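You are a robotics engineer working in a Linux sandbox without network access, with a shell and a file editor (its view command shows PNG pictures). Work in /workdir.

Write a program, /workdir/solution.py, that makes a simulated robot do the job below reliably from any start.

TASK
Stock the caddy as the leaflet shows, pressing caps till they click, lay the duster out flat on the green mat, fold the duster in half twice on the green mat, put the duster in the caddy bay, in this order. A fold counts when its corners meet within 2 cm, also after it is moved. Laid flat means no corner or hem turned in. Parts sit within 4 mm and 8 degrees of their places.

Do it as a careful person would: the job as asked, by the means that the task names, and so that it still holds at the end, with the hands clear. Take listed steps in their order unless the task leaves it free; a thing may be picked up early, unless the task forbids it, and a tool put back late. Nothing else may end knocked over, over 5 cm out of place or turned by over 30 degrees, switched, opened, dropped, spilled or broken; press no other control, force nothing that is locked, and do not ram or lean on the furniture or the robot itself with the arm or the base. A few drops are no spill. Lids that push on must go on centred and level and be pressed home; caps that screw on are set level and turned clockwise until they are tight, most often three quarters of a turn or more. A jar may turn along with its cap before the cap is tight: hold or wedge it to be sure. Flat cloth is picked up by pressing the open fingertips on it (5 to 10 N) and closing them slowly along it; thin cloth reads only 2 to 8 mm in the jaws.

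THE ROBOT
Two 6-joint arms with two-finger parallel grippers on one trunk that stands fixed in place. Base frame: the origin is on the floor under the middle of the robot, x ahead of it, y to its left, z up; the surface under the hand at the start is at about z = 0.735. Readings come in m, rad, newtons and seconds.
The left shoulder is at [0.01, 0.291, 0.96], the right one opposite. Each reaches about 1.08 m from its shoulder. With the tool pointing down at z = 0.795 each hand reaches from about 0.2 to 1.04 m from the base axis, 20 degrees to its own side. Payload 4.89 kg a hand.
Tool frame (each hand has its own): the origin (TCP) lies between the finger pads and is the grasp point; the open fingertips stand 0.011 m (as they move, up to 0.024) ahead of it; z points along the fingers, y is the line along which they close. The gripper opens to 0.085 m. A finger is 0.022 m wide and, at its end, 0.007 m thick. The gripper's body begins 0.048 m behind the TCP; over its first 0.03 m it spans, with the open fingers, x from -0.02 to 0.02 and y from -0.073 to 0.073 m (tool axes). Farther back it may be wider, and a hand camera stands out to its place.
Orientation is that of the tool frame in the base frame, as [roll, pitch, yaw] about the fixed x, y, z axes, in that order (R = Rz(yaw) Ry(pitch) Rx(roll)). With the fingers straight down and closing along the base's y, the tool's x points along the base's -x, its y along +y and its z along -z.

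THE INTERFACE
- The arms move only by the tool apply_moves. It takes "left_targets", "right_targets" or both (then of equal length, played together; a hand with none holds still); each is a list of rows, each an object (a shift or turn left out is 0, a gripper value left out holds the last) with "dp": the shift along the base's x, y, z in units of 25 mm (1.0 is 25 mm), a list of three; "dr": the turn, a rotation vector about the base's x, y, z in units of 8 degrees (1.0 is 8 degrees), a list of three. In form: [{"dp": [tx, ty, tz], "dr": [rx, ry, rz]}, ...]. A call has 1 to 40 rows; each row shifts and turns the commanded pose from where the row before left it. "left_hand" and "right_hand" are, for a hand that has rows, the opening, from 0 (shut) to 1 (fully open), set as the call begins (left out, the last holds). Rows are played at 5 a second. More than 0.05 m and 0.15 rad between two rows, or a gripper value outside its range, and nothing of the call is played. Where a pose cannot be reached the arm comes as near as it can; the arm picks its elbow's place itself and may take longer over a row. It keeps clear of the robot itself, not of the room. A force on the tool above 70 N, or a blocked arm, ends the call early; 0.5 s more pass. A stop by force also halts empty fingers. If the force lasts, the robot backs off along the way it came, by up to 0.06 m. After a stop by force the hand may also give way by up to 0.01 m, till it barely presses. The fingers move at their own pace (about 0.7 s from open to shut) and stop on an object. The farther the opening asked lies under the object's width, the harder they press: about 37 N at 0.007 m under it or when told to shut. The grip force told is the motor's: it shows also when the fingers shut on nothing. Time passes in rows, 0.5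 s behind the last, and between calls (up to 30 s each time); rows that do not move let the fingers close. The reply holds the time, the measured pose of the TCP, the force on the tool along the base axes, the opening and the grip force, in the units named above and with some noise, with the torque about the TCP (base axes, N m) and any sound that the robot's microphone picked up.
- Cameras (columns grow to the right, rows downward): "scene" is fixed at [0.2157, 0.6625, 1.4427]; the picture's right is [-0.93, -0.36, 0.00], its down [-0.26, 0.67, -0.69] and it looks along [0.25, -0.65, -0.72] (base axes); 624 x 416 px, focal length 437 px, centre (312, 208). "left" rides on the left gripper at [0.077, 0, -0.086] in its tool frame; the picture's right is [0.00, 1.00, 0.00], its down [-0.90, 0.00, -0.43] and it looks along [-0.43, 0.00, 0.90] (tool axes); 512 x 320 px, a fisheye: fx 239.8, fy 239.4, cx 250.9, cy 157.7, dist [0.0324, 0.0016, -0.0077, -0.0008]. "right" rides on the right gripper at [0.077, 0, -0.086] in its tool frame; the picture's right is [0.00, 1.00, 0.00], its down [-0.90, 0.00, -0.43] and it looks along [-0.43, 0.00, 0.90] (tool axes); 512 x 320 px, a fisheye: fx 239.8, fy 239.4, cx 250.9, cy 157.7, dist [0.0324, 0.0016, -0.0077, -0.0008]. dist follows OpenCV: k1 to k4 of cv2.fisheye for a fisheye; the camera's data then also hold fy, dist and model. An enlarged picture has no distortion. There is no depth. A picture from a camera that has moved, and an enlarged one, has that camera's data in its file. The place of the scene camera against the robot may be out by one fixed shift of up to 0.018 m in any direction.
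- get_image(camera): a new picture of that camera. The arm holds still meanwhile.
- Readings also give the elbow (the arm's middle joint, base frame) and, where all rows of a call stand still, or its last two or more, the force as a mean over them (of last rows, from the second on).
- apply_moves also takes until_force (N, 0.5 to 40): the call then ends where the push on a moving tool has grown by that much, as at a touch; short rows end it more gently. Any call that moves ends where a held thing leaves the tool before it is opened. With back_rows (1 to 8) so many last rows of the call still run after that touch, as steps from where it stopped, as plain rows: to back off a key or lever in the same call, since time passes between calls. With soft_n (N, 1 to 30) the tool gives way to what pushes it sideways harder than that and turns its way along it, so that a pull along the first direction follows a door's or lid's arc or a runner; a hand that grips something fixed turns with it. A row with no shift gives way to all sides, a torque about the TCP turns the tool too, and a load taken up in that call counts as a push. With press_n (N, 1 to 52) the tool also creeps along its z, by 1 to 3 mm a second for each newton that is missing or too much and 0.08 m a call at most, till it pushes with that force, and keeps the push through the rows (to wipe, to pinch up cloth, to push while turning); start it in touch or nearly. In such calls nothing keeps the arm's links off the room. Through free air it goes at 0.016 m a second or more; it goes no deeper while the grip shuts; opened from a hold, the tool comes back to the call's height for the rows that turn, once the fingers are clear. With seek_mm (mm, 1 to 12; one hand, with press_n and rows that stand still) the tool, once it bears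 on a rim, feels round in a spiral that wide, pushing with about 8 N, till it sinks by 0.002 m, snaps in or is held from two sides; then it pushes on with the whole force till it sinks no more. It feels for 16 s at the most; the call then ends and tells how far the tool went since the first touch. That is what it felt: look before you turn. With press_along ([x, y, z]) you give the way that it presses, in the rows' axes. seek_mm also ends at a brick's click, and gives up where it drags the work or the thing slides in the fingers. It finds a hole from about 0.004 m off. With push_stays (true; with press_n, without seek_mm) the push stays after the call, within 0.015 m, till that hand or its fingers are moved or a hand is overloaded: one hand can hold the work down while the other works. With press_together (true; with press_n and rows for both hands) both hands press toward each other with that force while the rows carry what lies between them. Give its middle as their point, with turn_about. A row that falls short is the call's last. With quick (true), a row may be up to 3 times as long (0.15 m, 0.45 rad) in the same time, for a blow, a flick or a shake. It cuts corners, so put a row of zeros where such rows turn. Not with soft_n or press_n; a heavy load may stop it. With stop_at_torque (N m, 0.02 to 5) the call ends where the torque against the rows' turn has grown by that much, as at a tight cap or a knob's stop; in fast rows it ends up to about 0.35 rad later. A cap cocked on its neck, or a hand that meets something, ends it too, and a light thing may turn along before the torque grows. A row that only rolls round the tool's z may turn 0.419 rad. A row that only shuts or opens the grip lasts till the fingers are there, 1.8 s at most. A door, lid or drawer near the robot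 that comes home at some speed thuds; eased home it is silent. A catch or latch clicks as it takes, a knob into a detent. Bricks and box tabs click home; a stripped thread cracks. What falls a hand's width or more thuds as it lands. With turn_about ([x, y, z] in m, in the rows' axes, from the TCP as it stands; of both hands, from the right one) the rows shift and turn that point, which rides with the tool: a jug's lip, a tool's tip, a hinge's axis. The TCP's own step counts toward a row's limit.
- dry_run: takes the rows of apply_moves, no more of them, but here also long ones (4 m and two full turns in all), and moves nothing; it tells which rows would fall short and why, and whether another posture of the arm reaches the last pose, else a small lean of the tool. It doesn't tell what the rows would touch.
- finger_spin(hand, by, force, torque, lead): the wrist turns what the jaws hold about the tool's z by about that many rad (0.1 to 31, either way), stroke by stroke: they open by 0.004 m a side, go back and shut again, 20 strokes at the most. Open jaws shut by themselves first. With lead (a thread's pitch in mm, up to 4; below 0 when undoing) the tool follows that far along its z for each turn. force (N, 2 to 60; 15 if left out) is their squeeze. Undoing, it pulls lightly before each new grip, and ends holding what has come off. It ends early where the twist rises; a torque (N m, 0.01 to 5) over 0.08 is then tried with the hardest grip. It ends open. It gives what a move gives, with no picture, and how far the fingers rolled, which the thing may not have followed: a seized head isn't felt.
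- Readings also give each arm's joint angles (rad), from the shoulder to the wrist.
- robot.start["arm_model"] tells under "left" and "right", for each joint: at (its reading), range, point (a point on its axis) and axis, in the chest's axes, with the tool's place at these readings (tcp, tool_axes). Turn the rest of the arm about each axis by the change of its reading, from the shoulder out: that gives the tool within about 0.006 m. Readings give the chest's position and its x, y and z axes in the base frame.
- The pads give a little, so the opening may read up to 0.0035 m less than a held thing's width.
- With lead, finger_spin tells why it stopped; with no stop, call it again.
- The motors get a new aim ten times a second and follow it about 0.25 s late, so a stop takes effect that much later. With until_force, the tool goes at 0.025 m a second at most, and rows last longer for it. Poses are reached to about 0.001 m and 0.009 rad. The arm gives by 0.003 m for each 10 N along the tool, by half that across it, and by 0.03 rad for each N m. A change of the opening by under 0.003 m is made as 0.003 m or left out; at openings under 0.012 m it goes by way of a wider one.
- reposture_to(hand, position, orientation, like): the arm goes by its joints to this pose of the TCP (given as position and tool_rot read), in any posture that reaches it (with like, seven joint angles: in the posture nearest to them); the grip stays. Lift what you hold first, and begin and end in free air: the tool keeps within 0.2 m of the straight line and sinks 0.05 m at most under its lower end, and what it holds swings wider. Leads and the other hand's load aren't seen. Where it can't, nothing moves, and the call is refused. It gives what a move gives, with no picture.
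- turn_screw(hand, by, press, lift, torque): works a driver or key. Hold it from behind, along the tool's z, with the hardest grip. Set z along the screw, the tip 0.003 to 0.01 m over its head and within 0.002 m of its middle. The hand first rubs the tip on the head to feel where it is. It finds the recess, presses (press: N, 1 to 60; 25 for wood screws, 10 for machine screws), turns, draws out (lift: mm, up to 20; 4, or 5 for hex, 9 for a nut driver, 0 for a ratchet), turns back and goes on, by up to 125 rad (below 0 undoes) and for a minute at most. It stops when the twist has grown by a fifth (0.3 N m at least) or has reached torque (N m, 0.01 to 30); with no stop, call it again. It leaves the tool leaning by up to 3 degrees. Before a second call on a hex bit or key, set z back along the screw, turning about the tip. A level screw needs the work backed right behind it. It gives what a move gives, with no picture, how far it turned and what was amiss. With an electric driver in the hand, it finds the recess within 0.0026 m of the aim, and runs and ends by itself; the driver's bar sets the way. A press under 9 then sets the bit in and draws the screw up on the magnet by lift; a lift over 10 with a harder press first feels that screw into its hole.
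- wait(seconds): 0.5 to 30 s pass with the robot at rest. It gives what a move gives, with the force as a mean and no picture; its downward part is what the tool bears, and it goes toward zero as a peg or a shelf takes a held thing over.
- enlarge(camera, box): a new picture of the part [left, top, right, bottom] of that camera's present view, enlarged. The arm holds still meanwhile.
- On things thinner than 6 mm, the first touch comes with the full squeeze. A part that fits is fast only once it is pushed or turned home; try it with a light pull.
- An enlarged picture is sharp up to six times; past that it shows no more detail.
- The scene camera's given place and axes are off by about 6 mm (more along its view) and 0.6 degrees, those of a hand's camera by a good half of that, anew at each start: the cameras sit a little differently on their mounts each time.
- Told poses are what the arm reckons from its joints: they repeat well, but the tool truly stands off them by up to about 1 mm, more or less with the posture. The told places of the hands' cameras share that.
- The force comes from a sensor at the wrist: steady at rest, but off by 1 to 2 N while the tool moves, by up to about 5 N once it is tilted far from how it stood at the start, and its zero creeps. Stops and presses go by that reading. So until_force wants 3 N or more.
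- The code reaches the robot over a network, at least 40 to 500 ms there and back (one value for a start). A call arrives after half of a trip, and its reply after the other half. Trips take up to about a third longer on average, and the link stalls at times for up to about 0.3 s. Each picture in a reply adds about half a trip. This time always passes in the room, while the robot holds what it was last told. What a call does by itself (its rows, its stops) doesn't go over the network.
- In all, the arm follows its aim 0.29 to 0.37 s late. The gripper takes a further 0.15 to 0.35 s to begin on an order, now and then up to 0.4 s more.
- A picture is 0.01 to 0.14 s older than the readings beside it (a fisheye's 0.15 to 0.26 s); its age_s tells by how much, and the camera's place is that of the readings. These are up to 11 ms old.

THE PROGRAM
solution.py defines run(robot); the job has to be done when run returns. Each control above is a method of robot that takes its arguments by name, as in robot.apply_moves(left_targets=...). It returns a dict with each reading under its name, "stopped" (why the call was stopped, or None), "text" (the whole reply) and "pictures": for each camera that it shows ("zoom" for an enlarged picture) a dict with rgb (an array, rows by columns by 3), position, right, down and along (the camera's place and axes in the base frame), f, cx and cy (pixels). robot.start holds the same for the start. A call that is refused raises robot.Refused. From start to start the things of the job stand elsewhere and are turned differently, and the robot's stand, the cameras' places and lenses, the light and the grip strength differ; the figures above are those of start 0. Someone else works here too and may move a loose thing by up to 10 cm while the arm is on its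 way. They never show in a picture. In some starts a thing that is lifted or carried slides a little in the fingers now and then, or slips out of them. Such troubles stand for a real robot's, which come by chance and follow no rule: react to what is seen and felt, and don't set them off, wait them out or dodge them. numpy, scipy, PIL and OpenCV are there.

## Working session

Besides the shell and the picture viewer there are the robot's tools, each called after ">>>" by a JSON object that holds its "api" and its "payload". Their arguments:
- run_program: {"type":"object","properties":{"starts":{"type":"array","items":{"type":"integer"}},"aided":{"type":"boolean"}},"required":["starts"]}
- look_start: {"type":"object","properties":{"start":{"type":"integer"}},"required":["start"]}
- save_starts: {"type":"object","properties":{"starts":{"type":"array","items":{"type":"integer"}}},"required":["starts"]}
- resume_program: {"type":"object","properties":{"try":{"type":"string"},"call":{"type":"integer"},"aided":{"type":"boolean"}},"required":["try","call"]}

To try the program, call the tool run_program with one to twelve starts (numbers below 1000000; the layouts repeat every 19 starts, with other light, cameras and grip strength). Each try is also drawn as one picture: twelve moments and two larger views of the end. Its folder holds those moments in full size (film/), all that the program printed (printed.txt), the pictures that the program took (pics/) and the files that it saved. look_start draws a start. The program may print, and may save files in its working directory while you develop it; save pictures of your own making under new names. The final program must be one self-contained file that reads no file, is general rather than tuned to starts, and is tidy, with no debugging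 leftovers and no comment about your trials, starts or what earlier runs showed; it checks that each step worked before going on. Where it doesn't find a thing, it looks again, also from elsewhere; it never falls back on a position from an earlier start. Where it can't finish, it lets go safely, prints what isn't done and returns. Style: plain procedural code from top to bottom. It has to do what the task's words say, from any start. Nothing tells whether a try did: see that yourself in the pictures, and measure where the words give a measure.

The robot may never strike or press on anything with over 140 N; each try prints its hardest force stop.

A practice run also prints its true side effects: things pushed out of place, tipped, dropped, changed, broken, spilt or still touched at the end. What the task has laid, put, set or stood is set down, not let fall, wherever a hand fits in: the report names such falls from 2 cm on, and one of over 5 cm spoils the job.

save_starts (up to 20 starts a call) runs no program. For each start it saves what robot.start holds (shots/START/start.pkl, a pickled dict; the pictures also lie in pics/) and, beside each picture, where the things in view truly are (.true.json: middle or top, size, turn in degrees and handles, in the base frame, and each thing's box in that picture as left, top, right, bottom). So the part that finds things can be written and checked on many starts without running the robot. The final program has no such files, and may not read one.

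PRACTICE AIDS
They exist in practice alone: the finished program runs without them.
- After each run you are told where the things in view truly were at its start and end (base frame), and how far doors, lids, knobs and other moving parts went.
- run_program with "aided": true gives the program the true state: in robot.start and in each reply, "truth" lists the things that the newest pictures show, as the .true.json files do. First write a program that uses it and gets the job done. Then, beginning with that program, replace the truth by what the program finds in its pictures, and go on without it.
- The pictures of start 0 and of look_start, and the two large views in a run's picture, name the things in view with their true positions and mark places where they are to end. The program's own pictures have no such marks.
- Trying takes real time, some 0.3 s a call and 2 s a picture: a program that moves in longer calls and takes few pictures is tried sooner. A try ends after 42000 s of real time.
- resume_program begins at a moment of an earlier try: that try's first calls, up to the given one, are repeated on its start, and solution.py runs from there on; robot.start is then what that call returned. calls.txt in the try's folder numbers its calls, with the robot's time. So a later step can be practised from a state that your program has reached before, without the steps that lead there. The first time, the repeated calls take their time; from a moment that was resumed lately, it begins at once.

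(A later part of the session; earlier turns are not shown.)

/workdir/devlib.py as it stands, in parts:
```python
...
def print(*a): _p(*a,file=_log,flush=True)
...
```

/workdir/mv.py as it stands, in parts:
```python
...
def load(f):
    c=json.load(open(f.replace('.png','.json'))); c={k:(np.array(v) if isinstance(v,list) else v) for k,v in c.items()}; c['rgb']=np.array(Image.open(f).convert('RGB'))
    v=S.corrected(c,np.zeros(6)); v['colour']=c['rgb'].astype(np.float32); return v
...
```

```bash
cd /workdir && cat src/p1_base.py
```

```text
"""Stock the cleaning caddy, spread the duster, fold it twice and put it in the caddy bay.

A hand's pose is six numbers: the TCP (x, y, z), the yaw of the tool, and its lean, a level
vector that points where the fingers point and is as long as their angle from straight down.
"""
import cv2
import numpy as np
from scipy import ndimage
from scipy.optimize import least_squares
from scipy.spatial import ConvexHull
from scipy.spatial.transform import Rotation

TABLE = 0.735
OPEN = 0.085
CLEAR = 0.93
UP = np.array([0.0, 0.0, 1.0])
SIDE = {"left": 1, "right": -1}
OTHER = {"left": "right", "right": "left"}
DOWN = np.diag([-1.0, 1.0, -1.0])
LENS = np.array([0.077, 0.0, -0.086])
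LENS_AXES = np.array([[0.0, -0.903, -0.43], [1.0, 0.0, 0.0], [0.0, -0.43, 0.903]])

# Hue from and to, in degrees, and the least and most saturation.
PAINTS = {"red": (345, 17, 0.45, 2), "orange": (17, 30, 0.62, 2), "brown": (25, 41, 0.42, 0.75),
          "yellow": (38, 64, 0.46, 2), "green": (78, 122, 0.40, 2), "mat": (112, 160, 0.17, 0.45),
          "teal": (160, 198, 0.25, 2), "blue": (198, 240, 0.20, 2)}

bot = {}


# ---------------------------------------------------------------- geometry

def heading(angle):
    return np.array([np.cos(angle), np.sin(angle), 0.0])


def bearing(vector):
    return np.arctan2(vector[1], vector[0])


def spin(angle):
    return Rotation.from_rotvec([0.0, 0.0, angle]).as_matrix()


def wrap(angle, period=2 * np.pi):
    return (angle + period / 2) % period - period / 2


def length(vector):
    return np.linalg.norm(vector, axis=-1)


def unit(vector):
    return vector / (length(vector)[..., None] + 1e-12)


def at_height(point, z):
    return np.array([point[0], point[1], z])


def pose(point, yaw=0.0, lean=0.0, toward=None):
    """The fingers lean toward the bearing given, or else away from the hand's camera."""
    way = heading(yaw if toward is None else toward)
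    return np.array([*point, yaw, lean * way[0], lean * way[1]])


def shifted(start, shift):
    return start + np.array([*shift, 0.0, 0.0, 0.0])


def raised(where, z):
    return np.array([where[0], where[1], z, *where[3:]])


def tool_axes(where):
    return Rotation.from_rotvec([where[5], -where[4], 0.0]).as_matrix() @ spin(where[3]) @ DOWN


def pose_from(point, axes, near):
    """The pose with these tool axes, its yaw counted so as to lie near the one given."""
    lean = unit(axes[:2, 2]) * np.arccos(np.clip(-axes[2, 2], -1, 1))
    twist = Rotation.from_rotvec([lean[1], -lean[0], 0.0]).as_matrix().T @ axes @ DOWN
    return np.array([*point, near + wrap(bearing(twist[:, 0]) - near), *lean])


def carried(where, point, goal, turn):
    """The pose at which a point that rides with the tool is at the goal, after a turn by that rotation vector."""
    turning = Rotation.from_rotvec(turn).as_matrix()
    return pose_from(goal + turning @ (where[:3] - point), turning @ tool_axes(where), where[3] + turn[2])


def fingertips(where):
    return where[:3] + 0.024 * tool_axes(where)[:, 2]


def gripping(point, fingers, closing, near):
    """The pose with the shut fingertips at the point, the fingers pointing and closing those ways, and a yaw near the one given."""
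    return pose_from(point - 0.024 * fingers, np.array([np.cross(closing, fingers), closing, fingers]).T, near)


def on_tips(point, yaw, lean):
    """The pose at which the shut fingertips are at the point."""
    where = np.array([0.0, 0.0, 0.0, yaw, lean[0], lean[1]])
    return shifted(where, point - fingertips(where))


# ---------------------------------------------------------------- readings and moves

def here(hand):
    now = bot["now"]
    axes = Rotation.from_euler("xyz", now[hand + "_tool_rot"]).as_matrix()
    joints = now[hand + "_joint angles"]
    return pose_from(now[hand + "_position"], axes, SIDE[hand] * (joints[6] - joints[0]))


def gap(hand):
    return bot["now"][hand + "_gripper_width"]


def force(hand):
    return np.array(bot["now"][hand + "_force"])


def easy_yaw(hand, point):
    """The yaw at which the wrist stands in the middle of its range."""
    reach = point[:2] - shoulder(hand)[:2]
    return bearing(reach) + SIDE[hand] * np.arcsin(min(1.0, 0.13 / length(reach)))


def wrist_spared(hand, where, turn):
    """The grip, or the same one with the hand half a turn round if its wrist would come to its end during the turn."""
    off = where[3] + turn / 2 - easy_yaw(hand, where)
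    if abs(off) + abs(turn) / 2 < 2.5 or abs(off) < np.pi / 2:
        return where
    return np.array([*where[:3], where[3] - np.pi * np.sign(off), *where[4:]])


def rows_through(start, path):
    rows = []
    for before, after in zip([start, *path], path):
        turn = Rotation.from_matrix(tool_axes(after) @ tool_axes(before).T).as_rotvec()
        rows.append({"dp": ((after[:3] - before[:3]) / 0.025).tolist(),
                     "dr": (turn / np.radians(8)).tolist()})
    return rows


def play(paths, jaws=None, **options):
    """Run the hands through lists of poses; returns why they were stopped, or None."""
    rows = {hand: rows_through(here(hand), path) for hand, path in paths.items()}
    for hand, opening in (jaws or {}).items():
        options[hand + "_hand"] = float(np.clip(opening / OPEN, 0, 1))
    count = len(next(iter(rows.values())))
    calls = -(-count // 40)
    for k in range(calls):
        part = slice(k * count // calls, (k + 1) * count // calls)
        targets = {hand + "_targets": rows[hand][part] for hand in rows}
        bot["now"] = bot["robot"].apply_moves(**targets, **options)
        bot["clicks"] += sum(line.startswith("heard") and ("snap" in line or "click" in line)
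                             for line in bot["now"]["text"].splitlines())
        stopped = bot["now"]["stopped"]
        if stopped and ("passed its limit" in stopped or "blocked" in stopped):
            raise RuntimeError("an arm ran into something")
        if stopped:
            return stopped
    return None


def line(starts, goals, step=0.045, turn=0.13, ease=0.0):
    """Straight paths of equal length; ease, up to 1, softens their start and end."""
    need = max(max(length(goals[h][:3] - starts[h][:3]) / step,
                   (abs(goals[h][3] - starts[h][3]) + length(goals[h][4:] - starts[h][4:])) / turn)
               for h in goals)
    count = max(1, int(np.ceil(need * (1 + ease))))
    share = np.arange(1, count + 1) / count
    share = share - ease * np.sin(2 * np.pi * share) / (2 * np.pi)
    return {h: [starts[h] + s * (goals[h] - starts[h]) for s in share] for h in goals}


def route(stops, **pace):
    """One path through several sets of goals."""
    starts = {hand: here(hand) for hand in stops[0]}
    paths = {hand: [] for hand in starts}
    for goals in stops:
        for hand, part in line(starts, goals, **pace).items():
            paths[hand] += part
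        starts = goals
    return paths


def move(*stops, jaws=None, **pace):
    """Go through the goals; False if something left the fingers on the way."""
    if play(route(stops, **pace), jaws):
        return False
    for _ in range(2):
        if max(length(here(hand)[:3] - goal[:3]) for hand, goal in stops[-1].items()) < 0.015:
            return True
        play(route(stops[-1:], step=0.02))
    raise RuntimeError("a hand can't get to where it is needed")


def short_hands(*stops):
    paths = route(stops, step=0.25, turn=0.6)
    targets = {hand + "_targets": rows_through(here(hand), paths[hand]) for hand in paths}
    text = bot["robot"].dry_run(**targets)["text"]
    if "every row is in reach" in text:
        return []
    return [hand for hand in paths if hand + " hand would" in text] or list(paths)


def reachable(*stops):
    return not short_hands(*stops)


def shoulder(hand):
    return np.array([0.06, 0.42 * SIDE[hand], 0.96])


def eased(hand, where, level_pads):
    """The pose leaning a little more, so that a far wrist comes nearer and one at the body moves off."""
    wrist = where[:3] - 0.26 * tool_axes(where)[:, 2]
    change = np.zeros(3)
    if length(wrist - shoulder(hand)) > 0.80:
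        change = unit(at_height(wrist - shoulder(hand), 0.0))
    elif wrist[0] < 0.36:
        change = heading(np.pi)
    if level_pads:
        change = heading(where[3]) * np.sign(change @ heading(where[3]))
    return on_tips(fingertips(where), where[3], where[4:] + 0.1 * change[:2])


def within_reach(*stops, level_pads=False):
    """The goals, with the hands leaning as they must to get there; None if no lean will do."""
    for _ in range(5 if level_pads else 9):
        short = short_hands(*stops)
        if not short:
            return stops
        stops = [{hand: eased(hand, where, level_pads) if hand in short else where for hand, where in goals.items()}
                 for goals in stops]
    return None


def stay(hands, rows=2, jaws=None, **options):
    return play({hand: [here(hand)] * rows for hand in hands}, jaws, **options)


def set_jaws(jaws):
    stay(list(jaws), 2, jaws)


def feel(goals, newtons, step=0.005):
    """Creep toward the goals; True if something was met on the way."""
    return play(route([goals], step=step), until_force=newtons) is not None


def parked(hand):
    return pose([0.46, 0.50 * SIDE[hand] + 0.08, 1.10])


def risen(hand, z):
    """The hand's pose at least that high, and drawn in as far as the arm's length calls for."""
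    where = raised(here(hand), max(z, here(hand)[2]))
    reach = where[:3] - 0.242 * tool_axes(where)[:, 2] - shoulder(hand)
    return shifted(where, -max(0.0, length(reach) - 0.87) * unit(at_height(reach, 0.0)))


def park(*hands):
    """Rise clear of everything on the table, then go aside."""
    hands = [hand for hand in hands if length(here(hand) - parked(hand)) > 0.03]
    if hands:
        move({hand: risen(hand, 0.95) for hand in hands}, {hand: parked(hand) for hand in hands})


# ---------------------------------------------------------------- cameras

def corrected(view, mount):
    """The view with its camera shifted and turned by mount, in the tool's axes."""
    told = np.array([view["right"], view["down"], view["along"]]).T
    return dict(view, origin=view["position"] + view["tool"] @ mount[:3],
                axes=Rotation.from_rotvec(view["tool"] @ mount[3:]).as_matrix() @ told)


def project(view, points):
    x, y, z = np.moveaxis((points - view["origin"]) @ view["axes"], -1, 0)
    if view.get("model") != "fisheye":
        z = np.maximum(z, 1e-4)
        return np.stack([view["cx"] + view["f"] * x / z, view["cy"] + view["f"] * y / z], -1)
    off = np.hypot(x, y) + 1e-12
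    angle = np.arctan2(off, z)
    scale = angle * np.polyval([*view["dist"][::-1], 1.0], angle ** 2) / off
    return np.stack([view["cx"] + view["f"] * x * scale, view["cy"] + view["fy"] * y * scale], -1)


def look(hand, point, size):
    """An enlarged picture of a field of that size round the point."""
    where = here(hand)
    axes = tool_axes(where)
    lens = dict(bot["lens"][hand], origin=where[:3] + axes @ LENS, axes=axes @ LENS_AXES)
    half = min(158.0, lens["f"] * np.arctan(size / 2 / length(point - lens["origin"])))
    u, v = np.clip(project(lens, point), half, np.array([512, 320]) - half)
    box = [float(edge) for edge in (u - half, v - half, u + half, v + half)]
    picture = bot["robot"].enlarge(camera=hand, box=box)["pictures"]["zoom"]
    view = dict(picture, tool=axes, size=size, colour=picture["rgb"].astype(np.float32) * bot["balance"][hand])
    log_view(view)
    return corrected(view, bot["mount"][hand])


def viewpoint(point, distance, yaw=0.0, slant=0.0, toward=None):
    """The pose from which the camera sees the point clear of the fingers, at that slant from above."""
    where = pose([0.0, 0.0, 0.0], yaw, slant, toward)
    where[4:] -= 0.15 * heading(yaw)[:2]
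    where[:3] = point - tool_axes(where) @ (LENS + distance * np.array([-np.sin(0.15), 0.0, np.cos(0.15)]))
    return where


def go_and_face(hand, point, distance, yaw=0.0, slant=0.0, toward=None):
    """Rise, and go to that viewpoint or one like it that is in reach."""
    above = {hand: risen(hand, CLEAR)}
    goals = [viewpoint(point, distance, yaw + turn, slant * share, toward)
             for share in (1.0, 0.6) for turn in (0.0, 0.7, -0.7, 1.4, -1.4)]
    goals += [viewpoint(point, distance, yaw, slant + more) for more in (0.15, 0.3, 0.6)]
    goal = next((goal for goal in goals if reachable(above, {hand: goal})), None)
    if goal is not None:
        move(above, {hand: goal})
        stay([hand], 1)


def look_from(hand, point, distance, yaw=0.0, slant=0.0, toward=None, field=0.74):
    """A picture from that viewpoint; field is its size as a share of the distance."""
    go_and_face(hand, point, distance, yaw, slant, toward)
    return look(hand, point, field * distance)


def sample(image, pixels):
    pixels = pixels.astype(np.float32)
    return cv2.remap(image, pixels[..., 0], pixels[..., 1], cv2.INTER_LINEAR)


def plan_view(view, centre, half, z, cell=0.001):
    """The picture laid out on a level plane: its colours, and the place of each cell."""
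    steps = np.arange(half, -half, -cell)
    x, y = np.meshgrid(centre[0] + steps, centre[1] + steps, indexing="ij")
    places = np.stack([x, y, np.full_like(x, z)], -1)
    return sample(view["colour"], project(view, places)), places


def tint(colour):
    """Hue in degrees, saturation from 0 to 1, and brightness."""
    soft = cv2.GaussianBlur(colour, (3, 3), 0)
    return np.moveaxis(cv2.cvtColor(soft, cv2.COLOR_RGB2HSV), -1, 0)


def paint(colour, name):
    hue, saturation, brightness = tint(colour)
    if name == "black":
        return brightness < 0.3 * np.percentile(brightness, 90)
    hue_from, hue_to, least, most = PAINTS[name]
    return ((hue - hue_from) % 360 < (hue_to - hue_from) % 360) & (least < saturation) & (saturation < most) & (brightness > 20)


def largest(mask):
    labels, count = ndimage.label(mask)
    if count == 0:
        return mask
    return labels == 1 + np.argmax(np.bincount(labels.ravel())[1:])


def on_level(view, pixel, z):
    """Where the line of sight through a pixel meets that height."""
    ray = view["axes"] @ [pixel[0] - view["cx"], pixel[1] - view["cy"], view["f"]]
    return view["origin"] + ray * (z - view["origin"][2]) / min(ray[2], -1e-6)
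```

```bash
cd /workdir; cat e2.py | head -60
```

```text
exec(open('/workdir/mock.py').read())
D=pickle.load(open('/workdir/edges.pkl','rb')); R=[]
for r,n,rim,k,op in D:
    share=area(rim)/CLOTH**2; box=cv2.minAreaRect((rim*1000).astype(np.float32))[1]; rect=area(rim)/(box[0]*box[1]/1e6)
    T=tips_of(rim)
    for a in T:
        for b in T:
            span,along=length(b['point']-a['point']),unit(b['point']-a['point'])
            sk=np.arccos(np.clip([a['ahead']@along,-b['back']@along],-1,1)); odd=np.abs(np.array([a['angle'],b['angle']])-np.pi/2)
            if not(0.15<span<0.33 and sk.max()<1.1): continue
            da,db=length(k[:,:2]-a['point']),length(k[:,:2]-b['point']); i,j=da.argmin(),db.argmin()
            good=max(da[i],db[j])<0.045 and (i-j)%2==1 and min(np.sort(da)[1],np.sort(db)[1])>0.06
            flaw=sk.sum()+odd.sum()+15*abs(span-CLOTH)+along@[0.1,0.4]
            old=0.17<span<0.32 and ((sk<0.6)&(odd<0.35)).any() and sk.max()<0.9 and (flaw<0.75 or share>0.62)
            u=(rim-(a['point']+b['point'])/2)@np.array([along,[-along[1],along[0]]]).T
            # widths at 0.1 and 0.15 behind the hem
            ws=[(u[np.abs(u[:,1]-h)<0.003,0] if (np.abs(u[:,1]-h)<0.003).any() else np.zeros(1)) for h in (0.08,0.15)]
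            R.append(dict(r=r,n=n,share=share,rect=rect,span=span,sk=sk,odd=odd,good=good,old=old,flaw=flaw,dirn=bearing(along),bulge=bulge(stretch_of(rim,a['mark'],b['mark'])),deep=u[:,1].max(),w=[np.ptp(w) for w in ws],half=[min(-w.min(),w.max()) for w in ws],a=a['point'],b=b['point'],ang=(a['angle'],b['angle'])))
pickle.dump(R,open('/workdir/pairs.pkl','wb'))
print(len(R),sum(x['good'] for x in R))
st=lambda f:{(x['r'],x['n']) for x in R if f(x)}
print('states with good',len(st(lambda x:x['good'])),'old takes',len(st(lambda x:x['old'])),'old good',len(st(lambda x:x['old'] and x['good'])))
miss=st(lambda x:x['good'])-st(lambda x:x['old'])
for x in R:
    if x['good'] and (x['r'],x['n']) in miss: print(x['r'][:3],x['r'][9:],x['n'],'sh %.2f sp %.0f'%(x['share'],x['span']*1e3),x['sk'].round(1),x['odd'].round(1),'d %.1f bu %.0f deep %.0f'%(x['dirn'],x['bulge']*1e3,x['deep']*1e3),(np.array(x['half'])*1e3).astype(int))
```

```bash
cd /workdir && cat > e3.py <<'E'
import pickle, numpy as np, collections
R=pickle.load(open('pairs.pkl','rb'))
S=collections.defaultdict(list)
for x in R: S[(x['r'],x['n'])].append(x)
def ev(name,ok,key):
    t=g=0; lo=[0,0]
    for s,L in S.items():
        c=sorted([x for x in L if ok(x)],key=key)
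        if c:
            t+=1; g+=c[0]['good']
            if c[0]['share']<0.62: lo[0]+=1; lo[1]+=c[0]['good']
    print(name,'takes',t,'first good',g,'| low share',lo)
ev('old',lambda x:x['old'],lambda x:x['flaw'])
al=lambda x:np.cos(x['dirn'])*0.1+np.sin(x['dirn'])*0.4
fl=lambda x,c=0.275,w=15:x['sk'].sum()+x['odd'].sum()+w*max(0,abs(x['span']-c)-0.02)+al(x)
for h in (0.06,0.07,0.08,0.09):
  for sh in (0.45,0.5,0.54):
    for skm in (0.9,):
      ev(f'half>{h} share>{sh} sk<{skm}',lambda x:x['old'] or (min(x['half'])>h and x['share']>sh and 0.2<x['span']<0.32 and x['sk'].max()<skm and x['odd'].max()<0.8),fl)
print('states w good',sum(any(x['good'] for x in L) for L in S.values()),len(S))
try:
    from sklearn.tree import DecisionTreeClassifier
    print('sk ok')
except Exception as e: print(e)
E
python3 e3.py
```

```text
old takes 150 first good 87 | low share [82, np.int64(26)]
half>0.06 share>0.45 sk<0.9 takes 212 first good 112 | low share [144, np.int64(52)]
half>0.06 share>0.5 sk<0.9 takes 191 first good 103 | low share [123, np.int64(43)]
half>0.06 share>0.54 sk<0.9 takes 173 first good 97 | low share [105, np.int64(37)]
half>0.07 share>0.45 sk<0.9 takes 201 first good 108 | low share [133, np.int64(48)]
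half>0.07 share>0.5 sk<0.9 takes 188 first good 100 | low share [120, np.int64(40)]
half>0.07 share>0.54 sk<0.9 takes 172 first good 96 | low share [104, np.int64(36)]
half>0.08 share>0.45 sk<0.9 takes 190 first good 102 | low share [122, np.int64(42)]
half>0.08 share>0.5 sk<0.9 takes 183 first good 99 | low share [115, np.int64(39)]
half>0.08 share>0.54 sk<0.9 takes 170 first good 96 | low share [102, np.int64(36)]
half>0.09 share>0.45 sk<0.9 takes 180 first good 98 | low share [112, np.int64(38)]
half>0.09 share>0.5 sk<0.9 takes 175 first good 95 | low share [107, np.int64(35)]
half>0.09 share>0.54 sk<0.9 takes 167 first good 94 | low share [99, np.int64(34)]
states w good 228 415
No module named 'sklearn'
```

```bash
cd /workdir && cat runs/089_start99/log.txt | cut -c1-200 | head -120
```

```text
[14 w16 c9] caddy [ 0.4463 -0.0564  0.736 ] 0.9790209790209791
[32 w42 c25] calibrated left [ 0.7 -2.8 -4.8  3.6  4.4  0.2 -5.5 -1.9  0.  17.2  6.4 -3.9] 0.45
[38 w78 c29] mat [0.485 0.18  0.737] [377. 395.] 0.8
[41 w82 c33] mat [0.465 0.179 0.737] [416. 395.] 0.9
[52 w98 c42] caddy [ 0.4396 -0.0618  0.736 ] 0.9694960212201591
[70 w128 c58] calibrated right [-2.3  1.9  5.8  0.1  0.  -1.8  1.1  3.9  0.  14.   8.2 -0.2] 0.42
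[70 w128 c58] STEP 0
[86 w150 c70] inspect bottle [('bottle', np.False_, np.float64(0.72)), ('bottle', np.True_, np.float64(0.16)), ('bottle cap', np.False_, np.float64(0.24)), ('bottle cap', np.True_, np.float64(0.25))]
[91 w156 c74] hover bottle 0.76 yaw 1.5 0.0 crowd 18.41
[91 w156 c74]  T err [-1.   0.7  0. ] 0
[97 w168 c77] down (np.float64(0.89), array([-0.1,  0.2,  0. ]))
[104 w203 c78] gripped 0.0343 29.9
[110 w244 c82] track [2.7 1.8 0. ] 2.4 0.002 0.197
[110 w247 c83] hold 0.74 0.78 [ 0.   0.  -1.2] 0.0 0.0339
[110 w247 c83] hold 0.74 0.79 [-0.7  0.  -2.2] -2.9 0.0339
[110 w247 c83]  T held [-1.8  0.9  0.3] 0
[110 w247 c83]  T caddy [0.7 1.1] 0.1
[114 w270 c85] touch [-0.9  0.5 15.5] [-1.1 -0.5  1.8]
[116 w285 c86] ease [-2.1 -0.4 13.4] [-3.4 -2.3  9.5]
[118 w300 c87] ease [-3.2 -1.8 10.9] [-0.4 -0.8  5.6]
[119 w315 c88] ease [-3.1 -2.4  6.4] [-0.3 -0.6  5.2]
[121 w329 c89] ease [-3.4 -2.4  3.1] [-0.6 -0.4  5.8]
[122 w343 c90] ease [-3.4 -1.7  0.3] [0.8 0.6 6.6]
[132 w375 c96] track [ 0.4 -0.1  0. ] 0.3 0.0 0.172
[132 w376 c97] in place? bottle 0.52 [-1.9  0.3  0. ]
[132 w377 c98]  T placed bottle [ 0.7  0.8 43.7] 0
[143 w391 c106] inspect bottle cap [('bottle cap', np.False_, np.float64(0.91)), ('bottle cap', np.True_, np.float64(0.8))]
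[148 w396 c110] hover bottle cap 0.84 yaw 1.3 -0.0 crowd 0.0
[148 w396 c110]  T err [-1.2  0.6  0.5] 0
[154 w406 c113] down (np.float64(0.9), array([0.2, 0.7, 0. ]))
[157 w411 c114] gripped 0.0262 35.9
[163 w427 c118] track [2.6 2.3 0. ] 3.0 0.006 0.136
[163 w428 c119] hold 0.87 0.88 [-0.  -0.  -1.5] 0.0 0.0262
[163 w428 c119] hold 0.87 0.88 [ 1.6 -0.  -3.4] 6.0 0.0262
[163 w428 c119]  T held [0.2 0.  0.6] 0
[163 w428 c119]  T caddy [0.7 0.1] 0.1
[167 w440 c121] touch [-0.2  0.4  0.2] [-0.9 -0.7  3. ]
[176 w462 c127] track [-0.4  0.8  0. ] 0.9 0.0 0.17
[176 w463 c128] in place? bottle cap 0.92 [-3.6  0.8  0. ]
[184 w484 c131] press 25 [ 0.7  1.1 -0.6] [-1.1 -0.9 24.7]
[184 w489 c132] TXT heard: snap
[186 w489 c132] press 35 [ 0.6  0.9 -1.4] [-2.4 -2.4 36. ]
[187 w493 c133] CLICKS 1
[187 w494 c134]  T placed bottle cap [ 0.6  2.2 83.7] 0
[206 w519 c150] inspect tube [('tube', np.False_, np.float64(0.91)), ('tube', np.True_, np.float64(0.21)), ('tube cap', np.False_, np.float64(0.21)), ('tube cap', np.True_, np.float64(0.21))]
[210 w526 c154] hover tube 0.82 yaw -0.9 -0.0 crowd 0.0
[210 w526 c154]  T err [ 0.1  0.5 -0. ] 0
[216 w532 c157] down (np.float64(0.92), array([ 0.2, -0. ,  0. ]))
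[219 w538 c158] gripped 0.0276 36.5
[225 w550 c162] track [-0.5  0.2  0. ] 0.9 0.0 0.161
[225 w552 c163] hold 0.85 0.86 [-0.  -0.  -0.2] 0.0 0.0276
[225 w552 c163] hold 0.85 0.86 [-0.5 -0.  -0. ] -1.4 0.0276
[225 w552 c163]  T held [ 0.5 -0.2  0.8] 0
[225 w552 c163]  T caddy [0.7 0.1] 0.1
[229 w573 c165] touch [ 0.4  0.4 20. ] [0.3 0.9 1.2]
[231 w593 c166] ease [ 0.1  1.3 17.8] [-0.1  1.   8.8]
[232 w608 c167] ease [-0.4  2.3 17.6] [-0.3  1.8 10.8]
[235 w620 c170] track [-0.4  0.5  0. ] 1.0 0.0 0.172
[235 w621 c171] hold 0.86 0.86 [-0.  -0.  -0.2] 0.0 0.0276
[235 w621 c171] hold 0.86 0.87 [-0.5 -0.  -0.1] -1.4 0.0276
[235 w621 c171]  T held [-0.3 -0.2 -0.2] 0
[235 w621 c171]  T caddy [0.7 0.1] 0.1
[239 w641 c173] touch [ 0.6  0.7 21.2] [ 0.6 -0.3  2.2]
[241 w663 c174] ease [ 1.   0.3 18. ] [ 0.6 -1.7  9.9]
[242 w681 c175] ease [ 1.7 -0.5 17.4] [ 0.2 -2.1  9.4]
[244 w691 c176] ease [ 1.9 -1.8 16.5] [ 0.3 -2.3 11.2]
[245 w701 c177] ease [ 1.2 -2.7 16.7] [ 0.8 -2.2  9.1]
[248 w714 c180] track [-0.4  0.4  0. ] 1.0 0.0 0.179
[248 w715 c181] hold 0.87 0.87 [ 0.   0.  -0.8] 0.0 0.0276
[248 w715 c181] hold 0.87 0.89 [-0.5  0.  -0.7] -1.3 0.0276
[248 w715 c181]  T held [-0.3  0.1 -0.3] 0
[248 w715 c181]  T caddy [0.7 0.1] 0.1
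[252 w739 c183] touch [ 0.5  0.7 20.4] [0.2 0.6 3.1]
[254 w763 c184] ease [ 0.1  0.8 18.4] [-0.5  1.8  9.2]
[255 w777 c185] ease [-0.4  1.5 18.2] [-0.4  1.5  8.2]
[258 w790 c188] track [-0.7  0.6  0. ] 1.2 0.0 0.168
[258 w791 c189] hold 0.84 0.85 [ 0.  -0.  -0.6] 0.0 0.0276
[258 w791 c189] hold 0.84 0.87 [-0.5 -0.  -0.5] -1.5 0.0276
[258 w791 c189]  T held [-0.4 -0.8  0.5] 1
[258 w791 c189]  T caddy [0.7 0.1] 0.1
[262 w813 c191] touch [ 0.7  0.2 19.4] [0.  0.3 2.2]
[264 w834 c192] ease [ 1.3  1.2 17.4] [-0.4  2.   9.9]
[265 w850 c193] ease [ 0.5  2.2 17.5] [-0.3  1.8  9.1]
[268 w863 c196] track [-0.5  0.7  0. ] 1.4 0.0 0.161
[268 w865 c197] hold 0.84 0.86 [-0.  -0.  -0.6] 0.0 0.0276
[268 w865 c197] hold 0.84 0.87 [-0.5 -0.  -0.5] -1.4 0.0276
[268 w865 c197]  T held [-0.5 -0.   0.5] 0
[268 w865 c197]  T caddy [0.7 0.1] 0.1
[272 w890 c199] touch [ 0.8  0.2 20.6] [-0.1 -0.6  2.6]
[274 w909 c200] ease [ 0.2  0.9 18.2] [-1.   1.9  6.9]
[275 w920 c201] ease [-0.   2.2 16.7] [-0.7  2.2  9.6]
[277 w931 c202] ease [-0.8  3.2 16.4] [-0.7  1.6  9.5]
[278 w948 c203] ease [-1.3  4.  16.3] [-0.6  1.  10.1]
[283 w966 c207] spots [(np.float64(0.01), array([ 0.5 , -0.34,  0.76]), np.float64(-1.5)), (np.float64(0.01), array([ 0.5 , -0.34,  0.76]), np.float64(1.5))]
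[291 w980 c210] laid [ 0.5   -0.34   0.753] [0.3 0.1 0.9] 1
[327 w1039 c245] FAILED Traceback (most recent call last):
  File "solution.py", line 1905, in run
    step()
    ~~~~^^
  File "solution.py", line 1047, in stock_caddy
    place_part(name)
    ~~~~~~~~~~^^^^^^
  File "solution.py", line 1040, in place_part
    calibrate("right")
    ~~~~~~~~~^^^^^^^^^
  File "solution.py", line 593, in calibrate
    views = [locate_caddy(hand)]
             ~~~~~~~~~~~~^^^^^^
  File "solution.py", line 588, in locate_caddy
    raise RuntimeError("the caddy is not to be seen")
RuntimeError: the caddy is not to be seen

[331 w1043 c246] DONE
[331 w1043 c246]  SPREAD  238 [167, 137, 121, 141] [[-39, -74, -6], [122, -31, -9], [16, 56, -10], [-100, 49, 25]]
```

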